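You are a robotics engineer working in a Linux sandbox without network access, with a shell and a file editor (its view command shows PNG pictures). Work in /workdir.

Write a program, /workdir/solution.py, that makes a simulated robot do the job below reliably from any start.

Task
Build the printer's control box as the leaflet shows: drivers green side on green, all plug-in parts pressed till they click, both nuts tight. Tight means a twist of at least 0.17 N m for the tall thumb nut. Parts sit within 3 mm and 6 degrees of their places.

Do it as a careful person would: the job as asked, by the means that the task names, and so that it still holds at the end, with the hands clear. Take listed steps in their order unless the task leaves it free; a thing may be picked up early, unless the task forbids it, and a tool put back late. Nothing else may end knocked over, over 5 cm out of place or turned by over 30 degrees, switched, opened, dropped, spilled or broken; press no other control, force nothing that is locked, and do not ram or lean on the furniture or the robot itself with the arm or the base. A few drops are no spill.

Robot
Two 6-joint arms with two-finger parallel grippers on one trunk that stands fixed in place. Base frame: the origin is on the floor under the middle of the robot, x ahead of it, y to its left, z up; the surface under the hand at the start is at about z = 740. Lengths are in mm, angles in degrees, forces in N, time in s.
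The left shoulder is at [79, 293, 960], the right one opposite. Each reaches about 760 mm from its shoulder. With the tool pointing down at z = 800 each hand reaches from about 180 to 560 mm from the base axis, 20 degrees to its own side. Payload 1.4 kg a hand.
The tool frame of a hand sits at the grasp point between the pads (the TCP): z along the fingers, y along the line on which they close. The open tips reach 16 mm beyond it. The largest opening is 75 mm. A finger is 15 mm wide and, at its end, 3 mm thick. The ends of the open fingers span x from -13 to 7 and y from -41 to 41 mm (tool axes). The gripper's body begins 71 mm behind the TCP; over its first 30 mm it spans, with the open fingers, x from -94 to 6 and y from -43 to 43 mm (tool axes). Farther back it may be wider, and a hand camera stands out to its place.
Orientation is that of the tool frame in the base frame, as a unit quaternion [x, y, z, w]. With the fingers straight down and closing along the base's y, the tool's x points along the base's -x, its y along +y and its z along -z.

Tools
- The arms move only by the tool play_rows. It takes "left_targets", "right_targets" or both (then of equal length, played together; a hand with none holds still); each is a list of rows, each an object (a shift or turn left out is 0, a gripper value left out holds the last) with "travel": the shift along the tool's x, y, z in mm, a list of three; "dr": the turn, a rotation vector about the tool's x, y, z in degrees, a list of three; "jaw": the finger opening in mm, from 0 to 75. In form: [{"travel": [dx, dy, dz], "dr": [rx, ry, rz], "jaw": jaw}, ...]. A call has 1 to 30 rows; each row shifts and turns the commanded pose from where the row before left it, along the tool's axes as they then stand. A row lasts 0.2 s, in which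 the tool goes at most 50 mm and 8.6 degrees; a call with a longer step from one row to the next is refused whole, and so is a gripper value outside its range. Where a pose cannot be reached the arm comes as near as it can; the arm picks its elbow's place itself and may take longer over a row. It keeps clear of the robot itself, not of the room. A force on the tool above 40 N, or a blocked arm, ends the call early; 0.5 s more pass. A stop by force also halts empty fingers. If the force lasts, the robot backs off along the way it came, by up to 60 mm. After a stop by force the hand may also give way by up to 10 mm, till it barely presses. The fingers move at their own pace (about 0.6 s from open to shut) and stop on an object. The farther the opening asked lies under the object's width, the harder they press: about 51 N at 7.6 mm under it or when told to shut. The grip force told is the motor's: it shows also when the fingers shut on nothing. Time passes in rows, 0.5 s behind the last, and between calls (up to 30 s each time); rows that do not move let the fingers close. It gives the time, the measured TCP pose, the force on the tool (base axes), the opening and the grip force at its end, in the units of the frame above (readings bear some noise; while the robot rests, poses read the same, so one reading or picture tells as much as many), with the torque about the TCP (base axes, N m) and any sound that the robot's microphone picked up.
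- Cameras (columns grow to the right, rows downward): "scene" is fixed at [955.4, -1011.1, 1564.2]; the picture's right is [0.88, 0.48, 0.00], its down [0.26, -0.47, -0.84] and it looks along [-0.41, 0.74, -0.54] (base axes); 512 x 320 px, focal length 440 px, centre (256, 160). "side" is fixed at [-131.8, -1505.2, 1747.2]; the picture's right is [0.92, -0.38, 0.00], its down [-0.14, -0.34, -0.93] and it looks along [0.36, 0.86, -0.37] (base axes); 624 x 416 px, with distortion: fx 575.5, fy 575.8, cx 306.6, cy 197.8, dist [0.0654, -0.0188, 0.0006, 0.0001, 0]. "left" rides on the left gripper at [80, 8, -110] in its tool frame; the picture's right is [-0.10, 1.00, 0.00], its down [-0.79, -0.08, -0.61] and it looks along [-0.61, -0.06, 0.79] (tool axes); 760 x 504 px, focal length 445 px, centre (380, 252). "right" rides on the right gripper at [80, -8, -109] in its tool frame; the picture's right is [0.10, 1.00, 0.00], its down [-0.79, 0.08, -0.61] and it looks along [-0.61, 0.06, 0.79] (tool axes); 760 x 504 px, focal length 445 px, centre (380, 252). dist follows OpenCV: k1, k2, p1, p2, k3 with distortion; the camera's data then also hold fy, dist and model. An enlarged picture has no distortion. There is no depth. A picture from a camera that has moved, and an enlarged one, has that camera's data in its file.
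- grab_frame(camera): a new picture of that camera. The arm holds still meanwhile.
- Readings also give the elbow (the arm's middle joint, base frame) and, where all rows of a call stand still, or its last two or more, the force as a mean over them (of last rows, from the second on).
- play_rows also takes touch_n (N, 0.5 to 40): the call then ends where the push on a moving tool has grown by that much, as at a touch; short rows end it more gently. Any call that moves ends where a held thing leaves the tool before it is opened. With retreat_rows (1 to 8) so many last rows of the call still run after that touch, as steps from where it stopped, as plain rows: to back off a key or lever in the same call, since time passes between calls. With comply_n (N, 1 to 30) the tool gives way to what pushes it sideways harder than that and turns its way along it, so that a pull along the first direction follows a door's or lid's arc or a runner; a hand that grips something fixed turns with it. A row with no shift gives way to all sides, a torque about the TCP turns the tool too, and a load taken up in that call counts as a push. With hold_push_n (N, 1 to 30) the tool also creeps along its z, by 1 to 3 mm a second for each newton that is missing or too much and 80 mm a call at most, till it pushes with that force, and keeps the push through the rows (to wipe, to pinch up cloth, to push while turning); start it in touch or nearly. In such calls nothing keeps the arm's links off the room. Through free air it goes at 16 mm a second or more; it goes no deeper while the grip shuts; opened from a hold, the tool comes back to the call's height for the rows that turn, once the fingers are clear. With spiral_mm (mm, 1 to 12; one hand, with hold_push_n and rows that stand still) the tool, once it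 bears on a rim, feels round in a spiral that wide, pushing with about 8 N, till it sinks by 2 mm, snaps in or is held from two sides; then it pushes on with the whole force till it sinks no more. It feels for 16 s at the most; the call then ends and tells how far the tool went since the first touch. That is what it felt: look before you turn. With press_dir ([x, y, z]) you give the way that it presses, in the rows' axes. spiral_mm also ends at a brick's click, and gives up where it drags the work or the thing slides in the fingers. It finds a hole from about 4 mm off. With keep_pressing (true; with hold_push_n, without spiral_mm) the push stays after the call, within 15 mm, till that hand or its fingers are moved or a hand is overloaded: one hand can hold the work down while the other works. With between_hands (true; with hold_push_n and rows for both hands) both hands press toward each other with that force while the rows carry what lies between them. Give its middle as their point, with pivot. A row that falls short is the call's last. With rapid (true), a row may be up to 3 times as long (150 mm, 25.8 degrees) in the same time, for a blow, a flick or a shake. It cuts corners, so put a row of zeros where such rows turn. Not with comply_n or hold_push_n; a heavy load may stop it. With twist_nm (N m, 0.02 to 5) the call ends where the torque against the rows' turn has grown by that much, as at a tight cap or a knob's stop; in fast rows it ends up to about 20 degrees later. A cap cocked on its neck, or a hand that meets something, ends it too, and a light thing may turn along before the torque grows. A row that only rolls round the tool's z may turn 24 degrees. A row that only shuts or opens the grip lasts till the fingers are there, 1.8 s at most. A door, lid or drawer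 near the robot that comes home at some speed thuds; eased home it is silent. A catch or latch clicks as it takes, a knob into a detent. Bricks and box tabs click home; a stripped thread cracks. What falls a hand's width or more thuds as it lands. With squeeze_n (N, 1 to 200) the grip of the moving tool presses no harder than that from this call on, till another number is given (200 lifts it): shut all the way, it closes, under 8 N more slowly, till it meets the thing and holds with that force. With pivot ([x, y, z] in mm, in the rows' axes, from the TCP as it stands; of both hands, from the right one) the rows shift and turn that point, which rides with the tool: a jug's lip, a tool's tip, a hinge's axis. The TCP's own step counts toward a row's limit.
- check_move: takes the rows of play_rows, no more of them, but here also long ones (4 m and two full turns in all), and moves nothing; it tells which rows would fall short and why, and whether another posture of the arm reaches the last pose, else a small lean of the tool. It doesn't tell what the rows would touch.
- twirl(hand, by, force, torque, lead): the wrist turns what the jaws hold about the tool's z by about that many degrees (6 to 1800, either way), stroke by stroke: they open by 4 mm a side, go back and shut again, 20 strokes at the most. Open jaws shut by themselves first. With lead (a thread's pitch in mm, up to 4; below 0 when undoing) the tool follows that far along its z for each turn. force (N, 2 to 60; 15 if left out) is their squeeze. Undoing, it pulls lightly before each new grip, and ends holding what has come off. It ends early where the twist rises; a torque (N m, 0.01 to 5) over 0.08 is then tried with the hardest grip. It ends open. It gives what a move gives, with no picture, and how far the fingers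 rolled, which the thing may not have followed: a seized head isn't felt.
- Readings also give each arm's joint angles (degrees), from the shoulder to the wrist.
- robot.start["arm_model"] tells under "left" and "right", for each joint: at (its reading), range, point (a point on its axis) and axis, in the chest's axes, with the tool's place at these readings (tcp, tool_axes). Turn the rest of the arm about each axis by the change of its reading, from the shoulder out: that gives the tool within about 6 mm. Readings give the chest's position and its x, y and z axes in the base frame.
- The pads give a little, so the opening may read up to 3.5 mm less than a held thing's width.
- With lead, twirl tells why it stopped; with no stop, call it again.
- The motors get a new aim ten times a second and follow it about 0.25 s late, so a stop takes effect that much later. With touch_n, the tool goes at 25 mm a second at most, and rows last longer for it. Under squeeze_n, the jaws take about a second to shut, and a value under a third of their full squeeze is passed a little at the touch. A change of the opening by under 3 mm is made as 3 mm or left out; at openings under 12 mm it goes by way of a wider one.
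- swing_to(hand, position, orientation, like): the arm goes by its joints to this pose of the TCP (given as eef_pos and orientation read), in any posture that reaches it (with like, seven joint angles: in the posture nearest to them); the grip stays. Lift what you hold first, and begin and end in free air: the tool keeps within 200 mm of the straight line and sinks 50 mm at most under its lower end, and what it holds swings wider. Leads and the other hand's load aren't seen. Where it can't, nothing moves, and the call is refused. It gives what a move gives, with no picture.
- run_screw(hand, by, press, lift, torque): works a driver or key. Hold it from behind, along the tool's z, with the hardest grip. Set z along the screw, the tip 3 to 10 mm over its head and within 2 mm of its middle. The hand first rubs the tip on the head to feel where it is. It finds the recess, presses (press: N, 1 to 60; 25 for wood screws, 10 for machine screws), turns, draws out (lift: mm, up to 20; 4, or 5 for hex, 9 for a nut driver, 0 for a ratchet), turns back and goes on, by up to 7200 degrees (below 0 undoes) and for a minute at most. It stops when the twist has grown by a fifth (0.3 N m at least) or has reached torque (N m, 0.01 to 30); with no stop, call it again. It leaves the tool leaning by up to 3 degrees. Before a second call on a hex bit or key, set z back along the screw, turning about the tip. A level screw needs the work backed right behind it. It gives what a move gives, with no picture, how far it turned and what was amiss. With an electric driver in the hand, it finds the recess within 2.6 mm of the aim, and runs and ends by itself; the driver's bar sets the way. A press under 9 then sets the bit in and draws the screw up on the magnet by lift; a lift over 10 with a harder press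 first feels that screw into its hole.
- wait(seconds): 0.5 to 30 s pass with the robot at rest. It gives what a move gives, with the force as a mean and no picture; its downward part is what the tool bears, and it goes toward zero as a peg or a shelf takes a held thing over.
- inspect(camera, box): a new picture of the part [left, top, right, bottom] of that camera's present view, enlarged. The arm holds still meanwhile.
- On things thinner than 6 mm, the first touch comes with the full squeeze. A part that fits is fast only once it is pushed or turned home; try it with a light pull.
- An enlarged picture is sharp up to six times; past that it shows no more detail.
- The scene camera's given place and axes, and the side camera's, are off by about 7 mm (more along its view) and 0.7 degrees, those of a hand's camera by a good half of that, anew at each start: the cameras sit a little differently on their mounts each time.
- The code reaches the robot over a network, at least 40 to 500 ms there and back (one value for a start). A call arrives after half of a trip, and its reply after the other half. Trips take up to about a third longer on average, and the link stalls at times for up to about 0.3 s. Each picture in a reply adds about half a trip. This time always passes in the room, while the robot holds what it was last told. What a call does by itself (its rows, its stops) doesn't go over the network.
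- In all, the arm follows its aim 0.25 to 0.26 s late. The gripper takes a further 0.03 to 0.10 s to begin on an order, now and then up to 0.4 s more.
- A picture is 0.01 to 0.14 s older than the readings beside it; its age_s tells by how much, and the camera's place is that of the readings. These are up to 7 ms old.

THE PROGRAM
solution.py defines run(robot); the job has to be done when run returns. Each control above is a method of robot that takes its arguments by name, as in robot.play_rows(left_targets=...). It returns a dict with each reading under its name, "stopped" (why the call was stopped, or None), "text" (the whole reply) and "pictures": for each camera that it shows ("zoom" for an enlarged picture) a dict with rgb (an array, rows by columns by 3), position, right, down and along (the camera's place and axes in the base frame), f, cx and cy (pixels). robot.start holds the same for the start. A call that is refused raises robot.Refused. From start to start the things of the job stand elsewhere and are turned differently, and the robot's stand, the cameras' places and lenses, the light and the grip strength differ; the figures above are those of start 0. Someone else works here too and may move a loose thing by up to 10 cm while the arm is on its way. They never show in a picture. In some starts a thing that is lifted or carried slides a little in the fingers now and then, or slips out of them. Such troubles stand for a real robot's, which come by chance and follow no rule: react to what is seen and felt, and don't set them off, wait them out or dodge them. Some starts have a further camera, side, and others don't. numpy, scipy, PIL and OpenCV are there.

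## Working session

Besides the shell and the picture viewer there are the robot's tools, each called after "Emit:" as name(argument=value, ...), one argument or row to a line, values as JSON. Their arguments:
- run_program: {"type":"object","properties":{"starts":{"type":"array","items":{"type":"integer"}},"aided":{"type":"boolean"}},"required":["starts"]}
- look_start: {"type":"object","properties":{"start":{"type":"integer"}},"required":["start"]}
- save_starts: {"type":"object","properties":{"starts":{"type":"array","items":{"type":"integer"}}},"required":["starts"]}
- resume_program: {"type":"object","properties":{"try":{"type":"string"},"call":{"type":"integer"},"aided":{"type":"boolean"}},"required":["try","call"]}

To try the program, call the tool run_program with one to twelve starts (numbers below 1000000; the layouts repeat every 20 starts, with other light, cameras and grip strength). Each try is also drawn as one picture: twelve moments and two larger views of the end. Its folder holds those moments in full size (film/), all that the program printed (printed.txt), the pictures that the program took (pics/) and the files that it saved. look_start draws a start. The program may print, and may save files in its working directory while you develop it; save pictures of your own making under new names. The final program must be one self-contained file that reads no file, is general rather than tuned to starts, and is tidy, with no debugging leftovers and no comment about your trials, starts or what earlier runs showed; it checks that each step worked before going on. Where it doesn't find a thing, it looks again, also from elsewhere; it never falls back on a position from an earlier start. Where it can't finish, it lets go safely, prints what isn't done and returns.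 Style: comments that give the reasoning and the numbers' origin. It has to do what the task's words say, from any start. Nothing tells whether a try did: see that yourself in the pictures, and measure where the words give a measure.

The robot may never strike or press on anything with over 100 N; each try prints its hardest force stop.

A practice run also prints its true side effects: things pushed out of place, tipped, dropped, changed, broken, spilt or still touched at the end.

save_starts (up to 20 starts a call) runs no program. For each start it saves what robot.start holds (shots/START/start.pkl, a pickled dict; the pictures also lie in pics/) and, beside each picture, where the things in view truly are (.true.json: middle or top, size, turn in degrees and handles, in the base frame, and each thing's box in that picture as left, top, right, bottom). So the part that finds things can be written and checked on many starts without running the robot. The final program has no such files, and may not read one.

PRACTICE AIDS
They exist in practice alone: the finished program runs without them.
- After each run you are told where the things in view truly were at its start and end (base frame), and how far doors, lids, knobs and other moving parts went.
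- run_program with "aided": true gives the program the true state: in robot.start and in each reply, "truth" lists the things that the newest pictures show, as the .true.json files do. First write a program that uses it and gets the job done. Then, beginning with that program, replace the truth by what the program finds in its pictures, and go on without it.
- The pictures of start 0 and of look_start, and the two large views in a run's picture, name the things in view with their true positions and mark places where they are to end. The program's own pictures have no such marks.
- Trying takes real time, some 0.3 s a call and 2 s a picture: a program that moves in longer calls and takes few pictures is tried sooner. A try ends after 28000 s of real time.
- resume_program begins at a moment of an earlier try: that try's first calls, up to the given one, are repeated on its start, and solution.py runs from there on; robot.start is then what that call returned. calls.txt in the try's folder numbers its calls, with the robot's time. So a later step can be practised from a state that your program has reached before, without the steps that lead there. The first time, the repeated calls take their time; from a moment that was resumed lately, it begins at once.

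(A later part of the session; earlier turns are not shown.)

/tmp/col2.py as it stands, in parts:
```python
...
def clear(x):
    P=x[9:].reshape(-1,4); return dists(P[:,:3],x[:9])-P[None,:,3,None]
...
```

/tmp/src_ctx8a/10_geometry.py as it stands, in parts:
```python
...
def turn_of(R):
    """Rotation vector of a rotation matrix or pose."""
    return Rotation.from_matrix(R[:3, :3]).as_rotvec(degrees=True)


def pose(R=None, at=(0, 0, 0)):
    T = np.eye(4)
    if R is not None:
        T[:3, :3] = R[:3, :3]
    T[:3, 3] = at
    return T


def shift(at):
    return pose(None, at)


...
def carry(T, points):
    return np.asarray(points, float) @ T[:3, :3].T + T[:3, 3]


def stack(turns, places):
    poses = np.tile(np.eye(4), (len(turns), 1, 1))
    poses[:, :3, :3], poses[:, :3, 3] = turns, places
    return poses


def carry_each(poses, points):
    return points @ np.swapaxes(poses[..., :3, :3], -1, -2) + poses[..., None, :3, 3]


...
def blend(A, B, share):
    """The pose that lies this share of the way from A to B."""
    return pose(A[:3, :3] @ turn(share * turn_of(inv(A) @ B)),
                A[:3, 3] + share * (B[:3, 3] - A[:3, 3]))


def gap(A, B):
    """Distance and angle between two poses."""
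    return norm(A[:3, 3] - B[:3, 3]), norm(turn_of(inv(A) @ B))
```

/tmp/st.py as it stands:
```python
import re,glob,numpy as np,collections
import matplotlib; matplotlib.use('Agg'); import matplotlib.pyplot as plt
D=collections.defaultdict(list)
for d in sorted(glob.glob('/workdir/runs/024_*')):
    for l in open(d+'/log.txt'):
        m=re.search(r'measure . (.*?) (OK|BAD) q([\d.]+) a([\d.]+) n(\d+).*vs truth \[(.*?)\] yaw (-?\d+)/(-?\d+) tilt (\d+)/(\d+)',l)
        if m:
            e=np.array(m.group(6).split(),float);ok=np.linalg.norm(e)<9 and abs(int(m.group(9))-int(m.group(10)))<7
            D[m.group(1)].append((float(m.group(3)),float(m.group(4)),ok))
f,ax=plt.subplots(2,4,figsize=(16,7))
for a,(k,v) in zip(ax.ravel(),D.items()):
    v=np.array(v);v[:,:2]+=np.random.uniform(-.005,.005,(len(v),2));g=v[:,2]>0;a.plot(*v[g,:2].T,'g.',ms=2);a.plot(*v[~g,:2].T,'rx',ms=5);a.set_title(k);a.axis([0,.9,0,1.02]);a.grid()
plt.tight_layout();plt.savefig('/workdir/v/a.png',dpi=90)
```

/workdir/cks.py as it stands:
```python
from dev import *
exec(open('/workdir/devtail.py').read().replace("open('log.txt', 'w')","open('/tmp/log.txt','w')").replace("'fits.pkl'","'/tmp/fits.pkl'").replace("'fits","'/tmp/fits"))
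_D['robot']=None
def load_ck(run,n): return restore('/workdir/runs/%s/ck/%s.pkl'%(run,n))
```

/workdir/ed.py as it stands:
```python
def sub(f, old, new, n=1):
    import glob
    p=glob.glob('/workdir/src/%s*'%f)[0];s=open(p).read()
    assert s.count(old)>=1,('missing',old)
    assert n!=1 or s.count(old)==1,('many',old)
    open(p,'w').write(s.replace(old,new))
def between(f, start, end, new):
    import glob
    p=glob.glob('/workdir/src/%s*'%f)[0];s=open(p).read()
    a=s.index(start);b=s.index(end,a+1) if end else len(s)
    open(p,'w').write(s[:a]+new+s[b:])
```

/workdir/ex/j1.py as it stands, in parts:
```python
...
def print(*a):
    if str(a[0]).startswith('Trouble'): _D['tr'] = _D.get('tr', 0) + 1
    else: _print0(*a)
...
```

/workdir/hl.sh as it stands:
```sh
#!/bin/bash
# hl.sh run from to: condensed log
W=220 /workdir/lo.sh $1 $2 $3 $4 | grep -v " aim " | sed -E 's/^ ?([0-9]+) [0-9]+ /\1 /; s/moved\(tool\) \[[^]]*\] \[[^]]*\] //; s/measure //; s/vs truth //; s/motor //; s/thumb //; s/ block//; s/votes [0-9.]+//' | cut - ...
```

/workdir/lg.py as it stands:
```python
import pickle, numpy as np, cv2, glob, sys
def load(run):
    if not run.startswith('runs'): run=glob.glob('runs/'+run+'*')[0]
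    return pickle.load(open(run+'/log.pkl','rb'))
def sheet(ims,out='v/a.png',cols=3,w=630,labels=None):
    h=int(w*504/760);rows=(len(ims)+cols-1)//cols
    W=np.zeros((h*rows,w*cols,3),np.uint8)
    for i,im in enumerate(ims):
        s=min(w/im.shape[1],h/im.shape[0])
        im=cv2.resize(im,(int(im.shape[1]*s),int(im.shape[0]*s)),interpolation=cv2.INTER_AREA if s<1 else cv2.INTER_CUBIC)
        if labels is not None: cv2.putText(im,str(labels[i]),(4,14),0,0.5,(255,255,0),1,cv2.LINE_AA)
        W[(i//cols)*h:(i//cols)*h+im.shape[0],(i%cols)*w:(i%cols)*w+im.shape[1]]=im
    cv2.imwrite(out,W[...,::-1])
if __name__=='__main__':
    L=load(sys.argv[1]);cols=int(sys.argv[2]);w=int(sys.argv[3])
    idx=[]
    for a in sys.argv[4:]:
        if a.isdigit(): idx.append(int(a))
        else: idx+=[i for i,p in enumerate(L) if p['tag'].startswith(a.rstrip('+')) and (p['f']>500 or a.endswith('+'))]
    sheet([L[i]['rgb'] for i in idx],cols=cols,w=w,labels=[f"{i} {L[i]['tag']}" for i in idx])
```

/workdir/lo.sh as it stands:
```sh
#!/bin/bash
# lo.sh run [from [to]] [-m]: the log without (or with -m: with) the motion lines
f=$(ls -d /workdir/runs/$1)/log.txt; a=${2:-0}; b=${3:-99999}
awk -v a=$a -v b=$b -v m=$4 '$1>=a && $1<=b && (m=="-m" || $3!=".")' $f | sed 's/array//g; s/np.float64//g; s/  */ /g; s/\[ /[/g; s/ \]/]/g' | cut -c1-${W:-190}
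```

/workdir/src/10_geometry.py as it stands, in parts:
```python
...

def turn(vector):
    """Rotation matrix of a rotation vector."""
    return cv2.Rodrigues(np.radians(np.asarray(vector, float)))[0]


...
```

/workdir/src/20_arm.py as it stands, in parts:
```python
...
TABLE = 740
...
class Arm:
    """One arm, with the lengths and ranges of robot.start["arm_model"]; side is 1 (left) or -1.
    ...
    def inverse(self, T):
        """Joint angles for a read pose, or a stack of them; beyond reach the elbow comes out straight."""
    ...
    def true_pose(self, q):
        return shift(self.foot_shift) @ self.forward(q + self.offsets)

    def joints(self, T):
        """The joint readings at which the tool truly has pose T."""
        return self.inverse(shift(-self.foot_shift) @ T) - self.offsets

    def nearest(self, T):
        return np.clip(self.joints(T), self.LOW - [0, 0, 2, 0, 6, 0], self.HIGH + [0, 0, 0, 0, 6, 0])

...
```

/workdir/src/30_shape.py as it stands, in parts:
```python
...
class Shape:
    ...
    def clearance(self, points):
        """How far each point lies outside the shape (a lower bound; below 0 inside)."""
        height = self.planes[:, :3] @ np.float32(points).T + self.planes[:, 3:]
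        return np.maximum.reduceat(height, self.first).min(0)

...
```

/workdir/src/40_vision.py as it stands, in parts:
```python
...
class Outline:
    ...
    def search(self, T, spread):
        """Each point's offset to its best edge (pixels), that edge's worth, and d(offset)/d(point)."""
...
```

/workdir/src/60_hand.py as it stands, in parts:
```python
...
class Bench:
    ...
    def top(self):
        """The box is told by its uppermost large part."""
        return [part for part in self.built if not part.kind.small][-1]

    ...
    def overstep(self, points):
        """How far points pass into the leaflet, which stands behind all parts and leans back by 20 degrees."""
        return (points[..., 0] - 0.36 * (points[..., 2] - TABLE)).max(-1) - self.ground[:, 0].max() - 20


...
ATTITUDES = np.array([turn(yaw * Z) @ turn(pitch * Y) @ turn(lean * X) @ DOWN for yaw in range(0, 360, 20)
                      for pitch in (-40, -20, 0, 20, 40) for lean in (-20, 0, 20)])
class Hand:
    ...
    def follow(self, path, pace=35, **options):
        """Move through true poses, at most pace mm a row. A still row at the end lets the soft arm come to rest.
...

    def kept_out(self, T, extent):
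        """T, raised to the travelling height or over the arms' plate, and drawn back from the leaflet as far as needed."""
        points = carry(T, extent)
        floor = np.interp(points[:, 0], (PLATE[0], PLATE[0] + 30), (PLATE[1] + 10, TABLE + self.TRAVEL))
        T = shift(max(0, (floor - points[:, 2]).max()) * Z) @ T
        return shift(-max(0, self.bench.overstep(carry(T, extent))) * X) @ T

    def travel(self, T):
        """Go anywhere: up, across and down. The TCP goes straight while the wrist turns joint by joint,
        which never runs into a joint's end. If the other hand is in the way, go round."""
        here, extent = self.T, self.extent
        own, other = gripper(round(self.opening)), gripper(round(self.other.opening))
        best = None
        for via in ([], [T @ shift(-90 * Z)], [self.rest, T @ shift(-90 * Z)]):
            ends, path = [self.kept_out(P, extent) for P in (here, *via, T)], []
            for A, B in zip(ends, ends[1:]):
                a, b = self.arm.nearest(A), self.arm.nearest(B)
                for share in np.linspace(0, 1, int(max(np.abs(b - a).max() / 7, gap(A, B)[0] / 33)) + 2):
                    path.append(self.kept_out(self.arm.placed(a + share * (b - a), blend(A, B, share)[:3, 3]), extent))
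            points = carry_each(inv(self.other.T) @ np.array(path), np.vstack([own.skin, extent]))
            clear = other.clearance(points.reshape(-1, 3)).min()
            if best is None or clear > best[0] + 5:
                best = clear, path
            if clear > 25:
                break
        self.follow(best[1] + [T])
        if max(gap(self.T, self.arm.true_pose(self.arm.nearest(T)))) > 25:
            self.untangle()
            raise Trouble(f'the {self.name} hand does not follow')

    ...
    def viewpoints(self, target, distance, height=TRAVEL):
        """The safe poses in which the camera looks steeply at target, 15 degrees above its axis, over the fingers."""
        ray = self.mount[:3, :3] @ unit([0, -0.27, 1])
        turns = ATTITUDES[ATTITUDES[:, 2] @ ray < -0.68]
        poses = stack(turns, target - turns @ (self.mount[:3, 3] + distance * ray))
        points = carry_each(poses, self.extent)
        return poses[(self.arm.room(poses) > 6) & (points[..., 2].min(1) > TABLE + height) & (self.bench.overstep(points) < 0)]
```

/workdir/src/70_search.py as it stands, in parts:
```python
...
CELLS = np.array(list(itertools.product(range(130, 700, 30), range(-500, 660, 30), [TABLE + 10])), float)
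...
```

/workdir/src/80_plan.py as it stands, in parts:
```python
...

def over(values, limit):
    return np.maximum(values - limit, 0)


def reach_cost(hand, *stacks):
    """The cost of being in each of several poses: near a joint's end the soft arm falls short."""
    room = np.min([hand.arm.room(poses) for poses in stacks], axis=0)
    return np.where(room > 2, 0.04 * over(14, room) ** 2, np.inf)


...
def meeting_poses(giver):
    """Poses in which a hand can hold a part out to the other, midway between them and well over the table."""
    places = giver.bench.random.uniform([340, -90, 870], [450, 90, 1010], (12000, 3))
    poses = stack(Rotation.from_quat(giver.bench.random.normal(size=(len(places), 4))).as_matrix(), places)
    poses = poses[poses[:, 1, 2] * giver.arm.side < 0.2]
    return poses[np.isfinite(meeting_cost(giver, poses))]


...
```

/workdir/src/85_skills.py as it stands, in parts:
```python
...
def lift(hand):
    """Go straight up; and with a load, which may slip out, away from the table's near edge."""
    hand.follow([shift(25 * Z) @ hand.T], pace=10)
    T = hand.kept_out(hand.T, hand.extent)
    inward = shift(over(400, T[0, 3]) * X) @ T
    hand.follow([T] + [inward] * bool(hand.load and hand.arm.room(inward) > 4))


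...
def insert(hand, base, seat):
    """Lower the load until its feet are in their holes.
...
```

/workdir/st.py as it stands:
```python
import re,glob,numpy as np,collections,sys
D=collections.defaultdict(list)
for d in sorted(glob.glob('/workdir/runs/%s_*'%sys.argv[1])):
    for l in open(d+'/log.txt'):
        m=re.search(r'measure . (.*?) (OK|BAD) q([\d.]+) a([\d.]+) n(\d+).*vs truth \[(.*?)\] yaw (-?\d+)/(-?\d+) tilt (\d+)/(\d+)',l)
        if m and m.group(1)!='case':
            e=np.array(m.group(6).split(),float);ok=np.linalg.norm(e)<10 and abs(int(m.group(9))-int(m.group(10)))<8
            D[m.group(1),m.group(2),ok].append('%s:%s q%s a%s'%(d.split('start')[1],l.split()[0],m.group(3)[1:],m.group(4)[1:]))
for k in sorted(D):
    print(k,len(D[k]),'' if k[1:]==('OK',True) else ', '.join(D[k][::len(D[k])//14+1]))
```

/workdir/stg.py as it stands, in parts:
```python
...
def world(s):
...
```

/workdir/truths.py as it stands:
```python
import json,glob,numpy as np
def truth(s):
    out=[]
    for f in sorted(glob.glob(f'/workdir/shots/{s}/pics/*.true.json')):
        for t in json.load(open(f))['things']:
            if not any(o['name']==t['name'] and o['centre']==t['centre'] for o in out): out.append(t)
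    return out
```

```bash
cd /workdir && cat > /tmp/e.py <<'EOF'
import sys; sys.path.insert(0,'/workdir')
from ed import *
between('20', "# The arms stand on a plate.", "\n\nclass Arm", '''# The arms stand on a plate: the x of its front, and the z of its underside and top.
PLATE = 152, 800, 848
''')
between('20', "    # The outermost points of the gripper", "\n    def __init__", '''    # The robot keeps balls like these (x, y, z, radius) round camera, wrist, body and fingertips off itself.
    # They, the plate and the radii in clearance() are fitted to what check_move refuses.
    BALLS = np.array([[84, 0, -121, 33], [-43, 0, -200, 47], [-54, 0, -110, 50]] + [
        [x, side * y, z, radius] for side in (1, -1)
        for x, y, z, radius in ((-82, 48, -62, 32), (-44, 44, -45, 34), (-9, 45, -55, 35), (-2, 35, 5, 26))])
    HULL = BALLS[:, :3]
''')
between('20', "    def nearest(self, T):", "\n    def placed", '''    def nearest(self, T):
        """The joints within their ranges that come nearest to T: the TCP keeps its place, the attitude gives way."""
        def misses(q):
            off = inv(T) @ self.true_pose(q)
            return np.r_[off[:3, 3], turn_of(off) / 3]

        wanted, bounds = self.joints(T), (self.LOW - [0, 0, 2, 0, 6, 0], self.HIGH + [0, 0, 0, 0, 6, 0])
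        q = np.clip(wanted, *bounds)
        return q if (q == wanted).all() else least_squares(misses, q, bounds=bounds, method='dogbox', max_nfev=8).x
''')
between('20', "    def room(self, T):", "\n\ndef calibrate", '''    def clearance(self, T):
        """How far the hand at this pose, or at each of a stack, is from the plate, the shoulder and the upper arm."""
        swing, lean = np.moveaxis(np.radians(self.joints(T)[..., None, :2] * [-self.side, 1]), -1, 0)
        out = np.stack([np.cos(swing), np.sin(swing), 0 * swing], -1)
        upper = np.sin(lean)[..., None] * out + np.cos(lean)[..., None] * Z
        balls = carry_each(T, self.HULL)
        x, z = balls[..., 0] - PLATE[0], np.maximum(PLATE[1] - balls[..., 2], balls[..., 2] - PLATE[2])
        gaps = [np.where((x > 0) & (z > 0), np.hypot(x, z), np.maximum(x, z))]
        for start, way, length, radius in ((self.foot, -Z, 80, 45), (self.foot + self.SHOULDER * out, upper, self.UPPER, 35)):
            along = np.clip(((balls - start) * way).sum(-1, keepdims=True), 0, length)
            gaps.append(norm(balls - start - along * way, axis=-1) - radius)
        return (np.min(gaps, axis=0) - self.BALLS[:, 3]).min(-1)

    def room(self, T):
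        """How many degrees the tightest joint has left at this true pose; below 0 it is out of reach.
        A degree is worth about 3 mm, and so the hand's clearance counts too."""
        q = self.joints(T)
        return np.minimum(np.minimum(q - self.LOW, self.HIGH - q).min(-1), self.clearance(T) / 3)
''')
EOF
python /tmp/e.py; cat > /tmp/a.py <<'EOF'
import sys; sys.path.insert(0,'/workdir')
from dev import *
Q,S,Lb,T=pickle.load(open('/tmp/col.pkl','rb'))
a=Arm(1);t=time.time();c=a.clearance(T);print(time.time()-t, a.clearance(T[5]),c[5])
print([(lo,int(((c>lo)&(c<=hi)).sum()),int(Lb[(c>lo)&(c<=hi)].sum())) for lo,hi in ((-99,-20),(-20,-10),(-10,-5),(-5,0),(0,5),(5,10),(10,20),(20,40),(40,999))])
k=Lb&(c>8)
for q,t,cc in list(zip(Q[k],T[k],c[k]))[:14]: print(round(cc),q.round(),'tcp',t[:3,3].round(),'cam',carry(t,[80,8,-110]).round(),'wr',carry(t,-a.TOOL).round())
rng=np.random.default_rng(0)
P=stack(ATTITUDES[rng.integers(len(ATTITUDES),size=400)],rng.uniform([330,-250,750],[640,400,900],(400,3)))
P=P[(a.room(P)<0)];r=[];t=time.time()
for p in P: r.append((a.room(p),*gap(p,a.true_pose(a.nearest(p))),a.true_pose(a.nearest(p))[2,3]-p[2,3]))
print(len(P),(time.time()-t)/len(P));r=np.array(r);print(np.percentile(r,[0,10,50,90,100],axis=0))
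from truths import truth
for s in range(20):
    print(s,[(t['name'][:12],np.round(t['centre']).tolist()) for t in truth(s) if t['centre'][0]<290 and any(n in t['name'] for n in('driver','terminal','fuse','nut','card','fan hood','case')) and 'board' not in t['name']])
EOF
export OMP_NUM_THREADS=1; python /tmp/a.py
```

```text
0.0975799560546875 61.90345067202422 61.90345067202422
[(-99, 280, 222), (-20, 435, 365), (-10, 314, 213), (-5, 391, 149), (0, 441, 47), (5, 529, 13), (10, 1244, 6), (20, 3017, 2), (40, 12146, 0)]
11 [-43.  57. 150. -79.  20.  77.] tcp [360. 346. 793.] cam [233. 332. 840.] wr [238. 466. 812.]
8 [ 67.  61. 108. -54. 100. -85.] tcp [ 345. -194.  761.] cam [357. -68. 812.] wr [224. -92. 829.]
12 [  7.  -5. 141.  48.  73. -44.] tcp [216. 261. 850.] cam [182. 356. 941.] wr [ 262.  273. 1015.]
10 [ -1.  73. 108.  74. 144.  10.] tcp [203. 433. 788.] cam [242. 341. 881.] wr [316. 305. 772.]
10 [ 61.  30. 136. -48. 104.  89.] tcp [ 294. -124.  845.] cam [ 163. -103.  879.] wr [223.   9. 928.]
10 [ 53. -60. 164.  28. 122.  33.] tcp [227. 192. 910.] cam [ 94. 221. 906.] wr [ 119.  222. 1040.]
14 [ 55.  45. 147. -71.  82. -58.] tcp [307. -32. 750.] cam [319. 102. 770.] wr [219.  71. 857.]
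25 [ 23.  52. 160. -78. 140. 113.] tcp [391. 271. 752.] cam [347. 145. 777.] wr [248. 220. 833.]
13 [ 17. -33. 170.  -4.  61.  22.] tcp [234. 146. 868.] cam [119. 217. 885.] wr [194. 258. 992.]
9 [ 64.  72. 107. -71. 156. -54.] tcp [398. -16. 741.] cam [282.  55. 735.] wr [237. -67. 776.]
32 [ 32.  62. 151. -87. 153. -71.] tcp [366. 307. 769.] cam [241. 311. 823.] wr [258. 177. 803.]
9 [-57. -28. 158.  32.  51. -39.] tcp [215. 391. 862.] cam [ 82. 393. 892.] wr [ 139.  423. 1013.]
274 0.034349409333110724
[[-60.77   0.     0.    -6.53]
 [-48.63   0.15   7.24  -0.26]
 [-20.24   0.6   31.24  -0.05]
 [-18.56   2.1   57.15   0.01]
 [ -0.13  31.98 118.55   5.92]]
0 []
1 []
2 [('tall thumb n', [271.0, 316.0, 753.0])]
3 []
4 []
5 []
6 []
7 []
8 [('motor driver', [284.0, -242.0, 748.0])]
9 []
10 []
11 [('motor driver', [284.0, -376.0, 757.0]), ('terminal blo', [282.0, -236.0, 751.0])]
12 [('fan hood', [240.0, 397.0, 768.0]), ('motor driver', [259.0, -317.0, 754.0]), ('motor driver', [205.0, -243.0, 750.0]), ('flat fuse', [268.0, -372.0, 749.0]), ('terminal blo', [283.0, -260.0, 751.0])]
13 [('motor driver', [235.0, -318.0, 757.0]), ('motor driver', [278.0, -297.0, 757.0]), ('motor driver', [174.0, -211.0, 748.0]), ('flat fuse', [206.0, -121.0, 746.0]), ('terminal blo', [234.0, -269.0, 751.0]), ('tall thumb n', [204.0, 214.0, 750.0]), ('tall thumb n', [223.0, 396.0, 753.0])]
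14 [('motor driver', [242.0, -284.0, 750.0]), ('motor driver', [268.0, -344.0, 757.0])]
15 [('motor driver', [265.0, -177.0, 757.0]), ('motor driver', [247.0, -298.0, 757.0]), ('flat fuse', [279.0, -150.0, 749.0]), ('terminal blo', [229.0, -277.0, 751.0]), ('tall thumb n', [246.0, 331.0, 754.0])]
16 [('fan hood', [270.0, 358.0, 768.0]), ('motor driver', [253.0, -298.0, 753.0]), ('terminal blo', [253.0, -380.0, 748.0])]
17 []
18 []
19 []
```

```bash
cd /workdir && cat /tmp/q.py; ./hl.sh 024_start13 0 9999 | grep -E "TROUBLE|SKIP|checkpoint|pick" | cut -c1-150 | head -50; cat sh.py lg.py | head -50
```

```text
import sys; sys.path.insert(0,'/workdir')
from cks import *
j=load_ck(sys.argv[1],sys.argv[2]);b=j.bench;kind,bk,seat=STEPS[j.done];base=j.built(bk)
for part in [p for p in b.parts if p.kind is kind and p not in b.built]:
    print('part',part.middle,part.T[:3,:3].T.round(2).tolist())
    tg=costs_to_go(b,part,base.T@seat)
    for h in b.hands:
        c,P=pick_options(h,part)
        for i in np.argsort(c+np.minimum(tg[h],100))[:int(sys.argv[3])]:
            if np.isfinite(c[i]):
                T=part.T@P[i];print(h.name[0],desc(kind.grasps[i]),'pick %.1f togo %.1f'%(c[i],tg[h][i]),'tilt %.0f room %.0f crowd %.1f'%(tilt_of(T),h.arm.room(T),crowding(b,part,T,kind.grasps[i].width)))
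114 == checkpoint 114 surveyed
114 == checkpoint 114 staged
114 pick card 2.1 right [419.8 -131.9 758.2] w20 pad[0. -12. 9.] a-15
137 == checkpoint 137 holding card
335 TROUBLE the card does not find its place
342 == checkpoint 342 holding card
359 == checkpoint 359 inserted card
365 == checkpoint 365 done 1
365 pick driver 10.2 right [329.6 -295.5 757.7] w20 pad[-0.5 0. 0.1] a+105
406 == checkpoint 406 holding driver
424 == checkpoint 424 inserted driver
432 == checkpoint 432 done 2
432 pick driver 11.8 right [277.8 -300.1 758.] w20 pad[-0.3 0. 0.4] a+150
469 == checkpoint 469 holding driver
484 == checkpoint 484 inserted driver
492 == checkpoint 492 done 3
492 pick driver 13.3 right [233. -322.5 758.4] w20 pad[0.3 -0. 0.4] a-150
531 == checkpoint 531 holding driver
548 == checkpoint 548 inserted driver
556 == checkpoint 556 done 4
556 pick driver 30.1 right [173.9 -214.6 749.9] w14 pad[-0. 0. 12.] a-75
568 TROUBLE the driver is not where it was
572 pick driver 45.5 right [170.9 -213. 750.7] w20 pad[0.5 -0. -0.1] a-75
575 TROUBLE the right hand does not follow
575 pick driver 53.4 right [170.9 -213. 750.7] w14 pad[0. -0. 12.] a-75
578 TROUBLE the right hand does not follow
578 pick driver 68.9 right [170.9 -213. 750.7] w20 pad[0.5 -0. -0.1] a-75
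581 TROUBLE the right hand does not follow
581 pick driver 76.8 right [170.9 -213. 750.7] w14 pad[0. -0. 12.] a-75
584 TROUBLE the right hand does not follow
584 pick driver 92.3 right [170.9 -213. 750.7] w20 pad[0.5 -0. -0.1] a-75
587 TROUBLE the right hand does not follow
587 pick driver 100.2 right [170.9 -213. 750.7] w14 pad[0. -0. 12.] a-75
590 TROUBLE the right hand does not follow
590 pick driver 115.7 right [170.9 -213. 750.7] w20 pad[0.5 -0. -0.1] a-75
593 TROUBLE the right hand does not follow
593 pick driver 123.6 right [170.9 -213. 750.7] w14 pad[0. -0. 12.] a-75
596 TROUBLE the right hand does not follow
596 pick driver 139.1 right [170.9 -213. 750.7] w20 pad[0.5 -0. -0.1] a-75
599 TROUBLE the right hand does not follow
599 pick driver 147.0 right [170.9 -213. 750.7] w14 pad[0. -0. 12.] a-75
602 TROUBLE the right hand does not follow
602 pick driver 162.5 right [170.9 -213. 750.7] w20 pad[0.5 -0. -0.1] a-75
605 TROUBLE the right hand does not follow
605 pick driver 170.4 right [170.9 -213. 750.7] w14 pad[0. -0. 12.] a-75
608 TROUBLE the right hand does not follow
608 pick driver 185.9 right [170.9 -213. 750.7] w20 pad[0.5 -0. -0.1] a-75
611 TROUBLE the right hand does not follow
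611 SKIP Trouble('gave up after 14 tries') 
612 == checkpoint 612 done 5
"""sh.py run cols width items...: items are call numbers (fit overlay if any, else the picture); pN = plain picture; a-b = range of fits"""
import sys,glob,cv2,numpy as np
from lg import sheet
run=glob.glob('/workdir/runs/'+sys.argv[1])[0];ims=[];lab=[]
def add(f,l=''): ims.append(cv2.imread(f)[...,::-1].copy());lab.append(l)
for a in sys.argv[4:]:
    if '-' in a:
        lo,hi=map(int,a.split('-'))
        for f in sorted(glob.glob(run+'/fits/*.jpg')):
            if lo<=int(f.split('/')[-1][:4])<=hi: add(f)
        continue
    n=int(a.lstrip('p'));fs=[] if a[0]=='p' else sorted(glob.glob(run+'/fits/%04d_*.jpg'%n))
    for f in fs: add(f)
    if not fs:
        for f in glob.glob(run+'/pics/%03d_*.png'%n)[:1]: add(f,n)
sheet(ims,'/workdir/v/a.png',int(sys.argv[2]),int(sys.argv[3]),lab)
import pickle, numpy as np, cv2, glob, sys
def load(run):
    if not run.startswith('runs'): run=glob.glob('runs/'+run+'*')[0]
    return pickle.load(open(run+'/log.pkl','rb'))
def sheet(ims,out='v/a.png',cols=3,w=630,labels=None):
    h=int(w*504/760);rows=(len(ims)+cols-1)//cols
    W=np.zeros((h*rows,w*cols,3),np.uint8)
    for i,im in enumerate(ims):
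        s=min(w/im.shape[1],h/im.shape[0])
        im=cv2.resize(im,(int(im.shape[1]*s),int(im.shape[0]*s)),interpolation=cv2.INTER_AREA if s<1 else cv2.INTER_CUBIC)
        if labels is not None: cv2.putText(im,str(labels[i]),(4,14),0,0.5,(255,255,0),1,cv2.LINE_AA)
        W[(i//cols)*h:(i//cols)*h+im.shape[0],(i%cols)*w:(i%cols)*w+im.shape[1]]=im
    cv2.imwrite(out,W[...,::-1])
if __name__=='__main__':
    L=load(sys.argv[1]);cols=int(sys.argv[2]);w=int(sys.argv[3])
    idx=[]
    for a in sys.argv[4:]:
        if a.isdigit(): idx.append(int(a))
        else: idx+=[i for i,p in enumerate(L) if p['tag'].startswith(a.rstrip('+')) and (p['f']>500 or a.endswith('+'))]
    sheet([L[i]['rgb'] for i in idx],cols=cols,w=w,labels=[f"{i} {L[i]['tag']}" for i in idx])
```

```bash
cd /workdir && export OMP_NUM_THREADS=1; python /tmp/q.py 024_start13 556 8; python /tmp/q.py 024_start13 612 4; ./hl.sh 024_start13 556 572; python sh.py 024_start13 3 420 557-572 571
```

```text
part [ 173.9 -214.6  749.9] [[-0.1, 0.05, -0.99], [0.52, 0.85, -0.01], [0.85, -0.52, -0.11]]
r w14 pad[ 0.  0. 12.] a-75 pick 17.3 togo 27.3 tilt 27 room 4 crowd 0.0
r w14 pad[ 0.  0. 12.] a-60 pick 22.8 togo 27.3 tilt 37 room 6 crowd 13.5
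r w20 pad[ 0.4  0.  -0.2] a-60 pick 42.4 togo 38.2 tilt 39 room 3 crowd 15.6
part [ 233.4 -271.2  748.7] [[-0.97, 0.24, 0.04], [0.04, 0.0, 1.0], [0.24, 0.97, -0.01]]
l w22 pad[0.  0.  9.5] a+45 pick 10.3 togo 21.5 tilt 46 room 4 crowd 0.0
l w22 pad[0. 0. 0.] a+45 pick 10.6 togo inf tilt 46 room 3 crowd 0.0
r w22 pad[0.  0.  9.5] a-75 pick 4.5 togo 21.0 tilt 16 room 5 crowd 0.0
r w22 pad[0.  0.  9.5] a-90 pick 4.6 togo 21.0 tilt 3 room 3 crowd 0.0
r w22 pad[0.  0.  9.5] a-60 pick 6.6 togo 21.0 tilt 31 room 6 crowd 0.0
r w22 pad[0. 0. 0.] a-120 pick 14.5 togo 15.3 tilt 31 room 3 crowd 0.0
556 l driver OK q0.63 a0.91 n541 [-0.2 1.4 -0.8] yaw 38/38 tilt 1/0 v1.75
556 sits driver 0.7 0.4 [0.1 0.4 0.6] [0.3 -0.3 -0.1]
556 == checkpoint 556 done 4
556 pick driver 30.1 right [173.9 -214.6 749.9] w14 pad[-0. 0. 12.] a-75
561 r driver OK q0.48 a0.89 n653 [-3.4 -1.6 1.2] yaw 149/149 tilt 97/96 v0.14
564 r driver BAD q0.03 a0.05 n712 [-3.6 -1.7 1.2] yaw 147/149 tilt 97/96 v0.14
567 r driver BAD q0.02 a0.02 n655 [-3.3 -1.6 1.2] yaw 148/149 tilt 97/96 v0.14
568 TROUBLE the driver is not where it was
572 identify r driver OK [175.2 -215.7 751.4] q0.56 a0.88 n651 low 3 [-3.1 -2. 2.7] yaw 155/149 tilt 97/96
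572 pick driver 45.5 right [170.9 -213. 750.7] w20 pad[0.5 -0. -0.1] a-75
```

View /workdir/v/a.png

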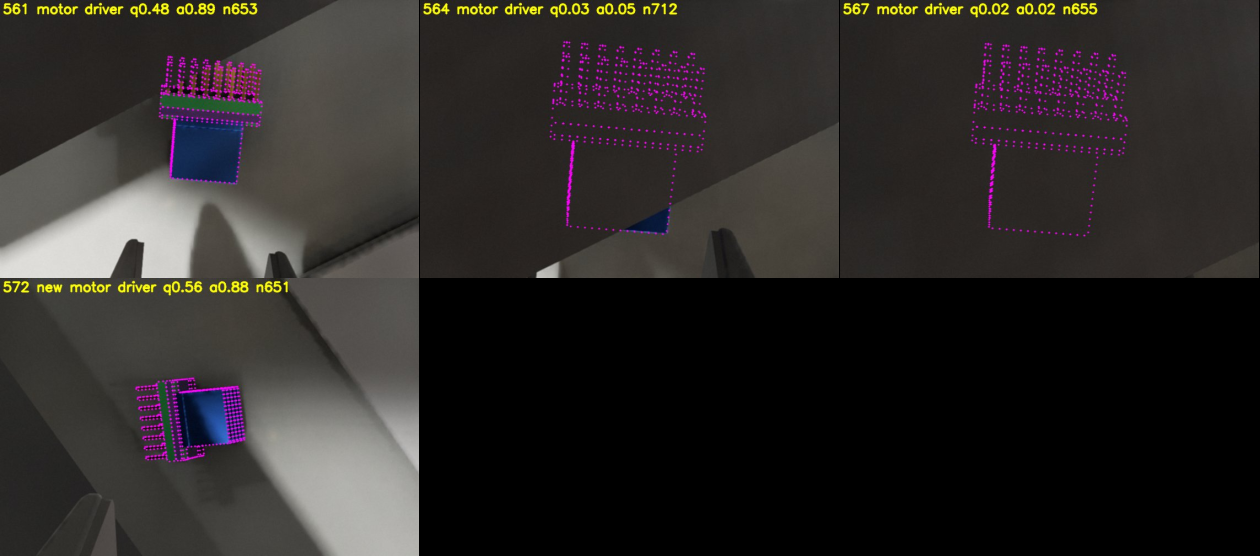

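```bash
cd /workdir && cat > /tmp/e.py <<'EOF'
import sys; sys.path.insert(0,'/workdir')
from ed import *
sub('20', "self.clearance(T) / 3)", "1.5 + self.clearance(T) / 3)")
sub('20', "    def room(self, T):", '''    def cleared(self, T, least):
        """T, shifted in small steps until the hand has this much clearance."""
        for _ in range(20):
            if self.clearance(T) >= least:
                break
            poses = np.array([shift(5 * way) @ T for way in (X, Y, -Y, Z)])
            T = poses[self.clearance(poses).argmax()]
        return T

    def line(self, A, B):
        """Poses from A to B: straight, but no nearer to the robot's body than at the ends."""
        least = min(self.clearance(A), self.clearance(B), 12) - 0.1
        return [self.cleared(blend(A, B, share), least) for share in np.linspace(0, 1, int(gap(A, B)[0] / 25) + 2)[1:]]

    def room(self, T):''')
sub('10', "def turn(vector):", '''def over(values, limit):
    return np.maximum(values - limit, 0)


def turn(vector):''')
sub('80', '''def over(values, limit):
    return np.maximum(values - limit, 0)


''', '')
between('60', "    def kept_out(self", "\n    def travel", '''    def kept_out(self, T, extent):
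        """T, raised to the travelling height, and moved off the robot's body and the leaflet as far as needed."""
        T = self.arm.cleared(shift(over(TABLE + self.TRAVEL, carry(T, extent)[:, 2].min()) * Z) @ T, 18)
        return shift(-over(self.bench.overstep(carry(T, extent)), 0) * X) @ T
''')
sub('60', "        self.follow(best[1] + [T])\n", '''        path = best[1]
        self.follow(self.arm.line(here, path[0]) + path[1:] + self.arm.line(path[-1], T))
''')
sub('85', "    hand.follow([T] + [inward]", "    hand.follow(hand.arm.line(hand.T, T) + [inward]")
EOF
python /tmp/e.py; cat > /tmp/tr.py <<'EOF'
import sys; sys.path.insert(0,'/workdir')
from dev import *
from fake import Fake
from stg import world
b=world(3); rng=np.random.default_rng(1)
rob=b.robot
log=[]
orig=rob.play_rows
def pr(**k):
    for h in b.hands:
        T=h.reading
        for r in k.get(h.name+'_targets',[]):
            T=T@pose(turn(r.get('dr',[0,0,0])),r.get('travel',[0,0,0])); log.append((h.arm.inverse(T),T))
    return orig(**k)
rob.play_rows=pr
worst=[]
for h in b.hands:
    h.other.travel(h.other.rest)
    mp=meeting_poses(h)
    vp=np.vstack([h.viewpoints(t,370,130) for t in CELLS[::37]])
    def lows(x0,x1):
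        low=stack(ATTITUDES[rng.integers(len(ATTITUDES),size=4000)],rng.uniform([x0,-420,755],[x1,420,790],(4000,3)))
        return low[np.isfinite(reach_cost(h,low,low@shift(-45*Z)))]@shift(-45*Z)
    low,near=lows(330,680),lows(170,290)
    print(len(mp),len(vp),len(low),len(near))
    for i in range(200):
        S=[mp,vp,low,near,h.rest[None]][rng.integers(5)]
        T=S[rng.integers(len(S))]; log.clear(); q0=h.q; A=h.T; t0=time.time()
        try: h.travel(T)
        except Trouble as t: print('T',t)
        q=np.array([q0]+[l[0] for l in log]); c=h.arm.clearance(np.array([l[1] for l in log]))
        worst.append((np.abs(np.diff(q,axis=0)).max(),q[:,2].min(),q[:,4].min(),q[:,4].max(),np.abs(q[:,3]).max(),len(q),gap(h.T,T)[0],min(carry(l[1],h.extent)[:,2].min() for l in log),c.min(),c.min()-min(h.arm.clearance(A),h.arm.clearance(T),12),time.time()-t0))
w=np.array(worst); np.set_printoptions(precision=1,suppress=True)
print(np.percentile(w,[0,1,5,50,95,99,100],axis=0))
EOF
export OMP_NUM_THREADS=1; python /tmp/tr.py
```

```text
1214 465 752 652
1244 374 841 688
[[  0.   32.   25.9  37.6  13.2   5.    0.  751.9   9.3  -0.    0. ]
 [  0.   32.   27.7  50.5  23.3   5.    0.  756.6  14.4   2.4   0. ]
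 [  3.3  46.2  38.8  70.9  40.3   9.9   0.  770.2  20.1   8.8   0. ]
 [  6.8  87.6  72.4  98.9  73.1  22.    0.  812.1  78.1  66.1   0. ]
 [ 11.3 114.6 106.8 133.9  82.9  42.    0.  954.  159.2 147.2   0.1]
 [ 15.1 127.2 118.6 143.6  88.   52.    0.  954.  189.9 177.9   0.1]
 [ 20.9 146.3 136.7 152.8  88.2  56.    0.  967.2 196.8 184.8   0.4]]
```

```bash
cd /workdir && cat > /tmp/a.py <<'EOF'
import re,glob,numpy as np,collections,sys
np.set_printoptions(precision=1,suppress=True,linewidth=200)
for d in sorted(glob.glob('/workdir/runs/024_*')):
    D=collections.defaultdict(list);done=0
    for l in open(d+'/log.txt'):
        m=re.search(r'checkpoint \d+ done (\d+)',l)
        if m: done=int(m.group(1))
        m=re.search(r'measure . (.*?) (OK) q([\d.]+) a([\d.]+) n(\d+).*vs truth \[(.*?)\] yaw (-?\d+)/(-?\d+) tilt (\d+)/(\d+)',l)
        if m and (m.group(1)=='card' and done>=1 or m.group(1)=='hood' and done>=8):
            e=np.array(m.group(6).split(),float);D[m.group(1)].append((e[2],int(m.group(9))))
    print(d[-7:],[(k,len(v),np.percentile(v,[0,5,50,95,100],axis=0).T.round(1).tolist()) for k,v in D.items()])
EOF
python /tmp/a.py; python st.py 024 | cut -c1-420
```

```text
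_start0 [('card', 63, [[-3.0, -2.7, 0.2, 2.1, 2.5], [0.0, 0.0, 1.0, 1.9, 5.0]])]
_start1 []
start10 []
start11 [('card', 52, [[-3.8, -3.2, -1.9, 2.5, 3.4], [0.0, 0.0, 1.0, 4.3, 8.0]]), ('hood', 44, [[-3.8, -2.8, 2.2, 2.7, 3.1], [0.0, 0.0, 1.0, 1.0, 2.0]])]
start12 [('card', 46, [[-3.1, -2.2, -1.3, 0.3, 1.2], [0.0, 1.0, 1.0, 1.0, 2.0]]), ('hood', 50, [[-3.1, -2.8, 0.2, 2.1, 2.2], [1.0, 1.0, 1.0, 1.0, 2.0]])]
start13 [('card', 27, [[-2.7, -2.5, -1.7, -1.1, -0.9], [1.0, 1.0, 1.0, 1.0, 1.0]]), ('hood', 53, [[-3.4, -3.0, 0.9, 2.9, 4.4], [1.0, 1.0, 1.0, 2.4, 4.0]])]
start14 [('card', 37, [[-3.6, -3.5, -2.7, -2.0, -1.9], [1.0, 1.0, 1.0, 1.0, 1.0]])]
start15 []
_start2 [('card', 41, [[-2.7, -2.4, -1.9, -0.9, -0.3], [0.0, 1.0, 1.0, 1.0, 1.0]]), ('hood', 72, [[-2.9, -2.7, -1.8, 0.3, 3.9], [0.0, 0.0, 0.0, 1.0, 1.0]])]
_start4 [('card', 41, [[-2.0, -1.6, -1.0, -0.2, 0.2], [0.0, 0.0, 1.0, 1.0, 1.0]]), ('hood', 58, [[-3.2, -2.6, 0.0, 1.8, 2.7], [0.0, 0.0, 1.0, 2.0, 3.0]])]
_start7 [('card', 83, [[-3.6, -2.7, -1.9, -0.8, 0.4], [1.0, 1.0, 1.0, 2.9, 7.0]])]
_start9 [('card', 40, [[-3.0, -2.5, -1.4, 2.2, 3.2], [0.0, 0.0, 1.0, 1.0, 1.0]]), ('hood', 50, [[-1.9, -1.3, 0.1, 1.9, 2.1], [0.0, 1.0, 1.0, 1.0, 2.0]])]
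('card', 'BAD', False) 7 0:725 q.20 a.59, 11:875 q.25 a.73, 11:881 q.25 a.74, 11:887 q.24 a.71, 11:976 q.25 a.66, 14:180 q.04 a.34, 14:182 q.05 a.34
('card', 'BAD', True) 11 0:700 q.23 a.57, 0:718 q.30 a.62, 0:849 q.26 a.87, 0:852 q.25 a.86, 11:715 q.21 a.59, 11:872 q.25 a.77, 7:714 q.29 a.79, 7:861 q.20 a.78, 7:865 q.29 a.75, 7:872 q.23 a.76, 7:892 q.24 a.68
('card', 'OK', False) 1 11:869 q.39 a.77
('card', 'OK', True) 576 
('fuse', 'BAD', False) 11 11:776 q.16 a.78, 11:778 q.16 a.79, 11:889 q.66 a.81, 11:904 q.18 a.89, 11:907 q.16 a.88, 11:919 q.21 a.91, 11:921 q.19 a.90, 11:933 q.14 a.71, 11:936 q.15 a.70, 4:623 q.03 a.08, 4:626 q.04 a.08
('fuse', 'BAD', True) 13 0:614 q.20 a.68, 0:617 q.20 a.70, 0:742 q.55 a.65, 11:738 q.41 a.68, 11:800 q.21 a.88, 11:803 q.20 a.76, 11:816 q.22 a.87, 11:819 q.19 a.73, 11:946 q.07 a.72, 11:948 q.09 a.73, 12:548 q.53 a.34, 14:841 q.43 a.35, 14:844 q.39 a.24
('fuse', 'OK', False) 20 0:574 q.60 a.98, 11:754 q.38 a.85, 11:760 q.25 a.86, 11:832 q.29 a.91, 11:850 q.63 a.87, 11:855 q.58 a.68, 11:871 q.40 a.81, 11:880 q.48 a.81, 11:901 q.23 a.89, 11:966 q.42 a.91
('fuse', 'OK', True) 229 
('hood', 'BAD', False) 2 14:1214 q.26 a.82, 14:1326 q.24 a.75
('hood', 'BAD', True) 1 4:1263 q.28 a.68
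('hood', 'OK', np.False_) 5 14:1093 q.50 a.74, 14:1380 q.43 a.84, 7:1266 q.40 a.88, 7:1269 q.41 a.89, 7:1272 q.43 a.89
('hood', 'OK', True) 766 
('motor driver', 'BAD', np.False_) 4 0:381 q.02 a.04, 0:384 q.01 a.04, 9:155 q.02 a.07, 9:157 q.02 a.07
('motor driver', 'BAD', True) 32 11:403 q.29 a.38, 13:567 q.02 a.02, 2:402 q.39 a.48, 2:422 q.21 a.14, 2:450 q.30 a.39, 2:465 q.31 a.37, 2:494 q.30 a.40, 2:510 q.34 a.38, 2:536 q.31 a.39, 2:553 q.21 a.13, 2:581 q.29 a.32
('motor driver', 'OK', True) 474 
('terminal block', 'BAD', False) 6 14:650 q.12 a.68, 14:652 q.14 a.74, 14:747 q.08 a.64, 14:750 q.10 a.57, 14:800 q.08 a.63, 14:803 q.09 a.56
('terminal block', 'BAD', True) 1 14:731 q.25 a.77
('terminal block', 'OK', False) 13 14:665 q.27 a.63, 14:668 q.27 a.71, 14:671 q.34 a.84, 14:692 q.31 a.72, 14:695 q.30 a.79, 14:698 q.39 a.84, 14:770 q.28 a.67, 14:772 q.29 a.68, 14:775 q.27 a.70, 2:592 q.43 a.76, 4:536 q.70 a.96, 4:539 q.49 a.92, 4:542 q.53 a.93
('terminal block', 'OK', True) 124 
('thumb nut', 'OK', False) 5 2:1096 q.50 a.94, 2:1100 q.46 a.91, 2:1104 q.47 a.96, 2:1107 q.36 a.94, 2:1110 q.32 a.89
('thumb nut', 'OK', True) 133 
```

```bash
cd /workdir && C=150 ./hl.sh 024_start14 600 700 | head -40; python sh.py 024_start14 4 330 620-672
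```

```text
604 l terminal OK q0.40 a0.69 n235 [1.7 -1.6 -3.5] yaw -96/87 tilt 76/75 
607 l terminal OK q0.34 a0.75 n221 [0.6 -3.3 -4.5] yaw -95/87 tilt 76/75 
610 l terminal OK q0.28 a0.67 n218 [0.4 -3.2 -4.4] yaw -98/87 tilt 77/75 
620 holding w11 pad[0. -0.4 0.9] a+137 finish inf onward 10.0
620 pass 11.6 w22 pad[0. 0. 9.5] a+0 [371.8 -17.1 901.1] [-31.1 -77.2 -55.4]
622 TROUBLE the terminal has slid in the left hand
625 holding w11 pad[-3.4 -0.5 -1.4] a+122 finish inf onward 10.7
625 pass 11.1 w22 pad[0. 0. 9.5] a+0 [444.9 22.4 893.8] [-6.7 -72. -69.1]
628 TROUBLE the terminal has slid in the left hand
631 holding w11 pad[2.1 0.7 -1.8] a+115 finish inf onward 10.0
631 pass 10.6 w22 pad[0. 0. 9.5] a+0 [421.5 88.1 885.2] [8.3 -57.8 -81.2]
640 TROUBLE the right hand does not get to the terminal
643 holding w11 pad[2.3 0.5 -1.8] a+115 finish inf onward 17.0
643 pass 19.3 w22 pad[0. 0. 9.5] a+0 [398.4 42. 976.1] [-19.5 -70.2 -68.5]
650 r terminal BAD q0.12 a0.68 n194 [4.1 -0.1 1.5] yaw 84/141 tilt 70/88 
652 r terminal BAD q0.14 a0.74 n163 [1.5 2. 1.9] yaw 85/141 tilt 70/88 
653 TROUBLE the terminal is not where it was
656 holding w11 pad[2. 0.4 -1.9] a+115 finish inf onward 24.4
656 pass 25.6 w11 pad[0. 0. 9.5] a-15 [419.8 -13.6 928.3] [-8.4 -82.1 -56.5]
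665 r terminal OK q0.27 a0.63 n189 [-0. -3. 3.1] yaw 97/124 tilt 62/79 
668 r terminal OK q0.27 a0.71 n189 [1.8 -1.3 3.7] yaw 98/124 tilt 63/79 
671 r terminal OK q0.34 a0.84 n201 [1.6 1.5 3.2] yaw 100/124 tilt 62/79 
677 TROUBLE the right hand missed the terminal
680 holding w11 pad[5.6 0.7 -1.9] a+116 finish inf onward 27.4
680 pass 28.8 w11 pad[0. 0. 9.5] a-15 [417.3 74.6 935.3] [-17.3 -73.3 -65.8]
681 TROUBLE the right hand was stopped: stopped in row 4 (right hand): the force on the tool passed its limit at 51 N (the readings are from after the
684 holding w11 pad[5. 0.7 -1.9] a+116 finish inf onward 28.0
684 pass 29.2 w11 pad[0. 0. 9.5] a-15 [429.5 59.1 909.2] [43.1 -79.9 -41.9]
692 r terminal OK q0.31 a0.72 n205 [0.5 -2.4 4.4] yaw 144/166 tilt 69/81 
695 r terminal OK q0.30 a0.79 n209 [0. -0. 4.6] yaw 146/166 tilt 70/81 
698 r terminal OK q0.39 a0.84 n194 [-0.3 1.6 4.8] yaw 146/166 tilt 70/81 
```

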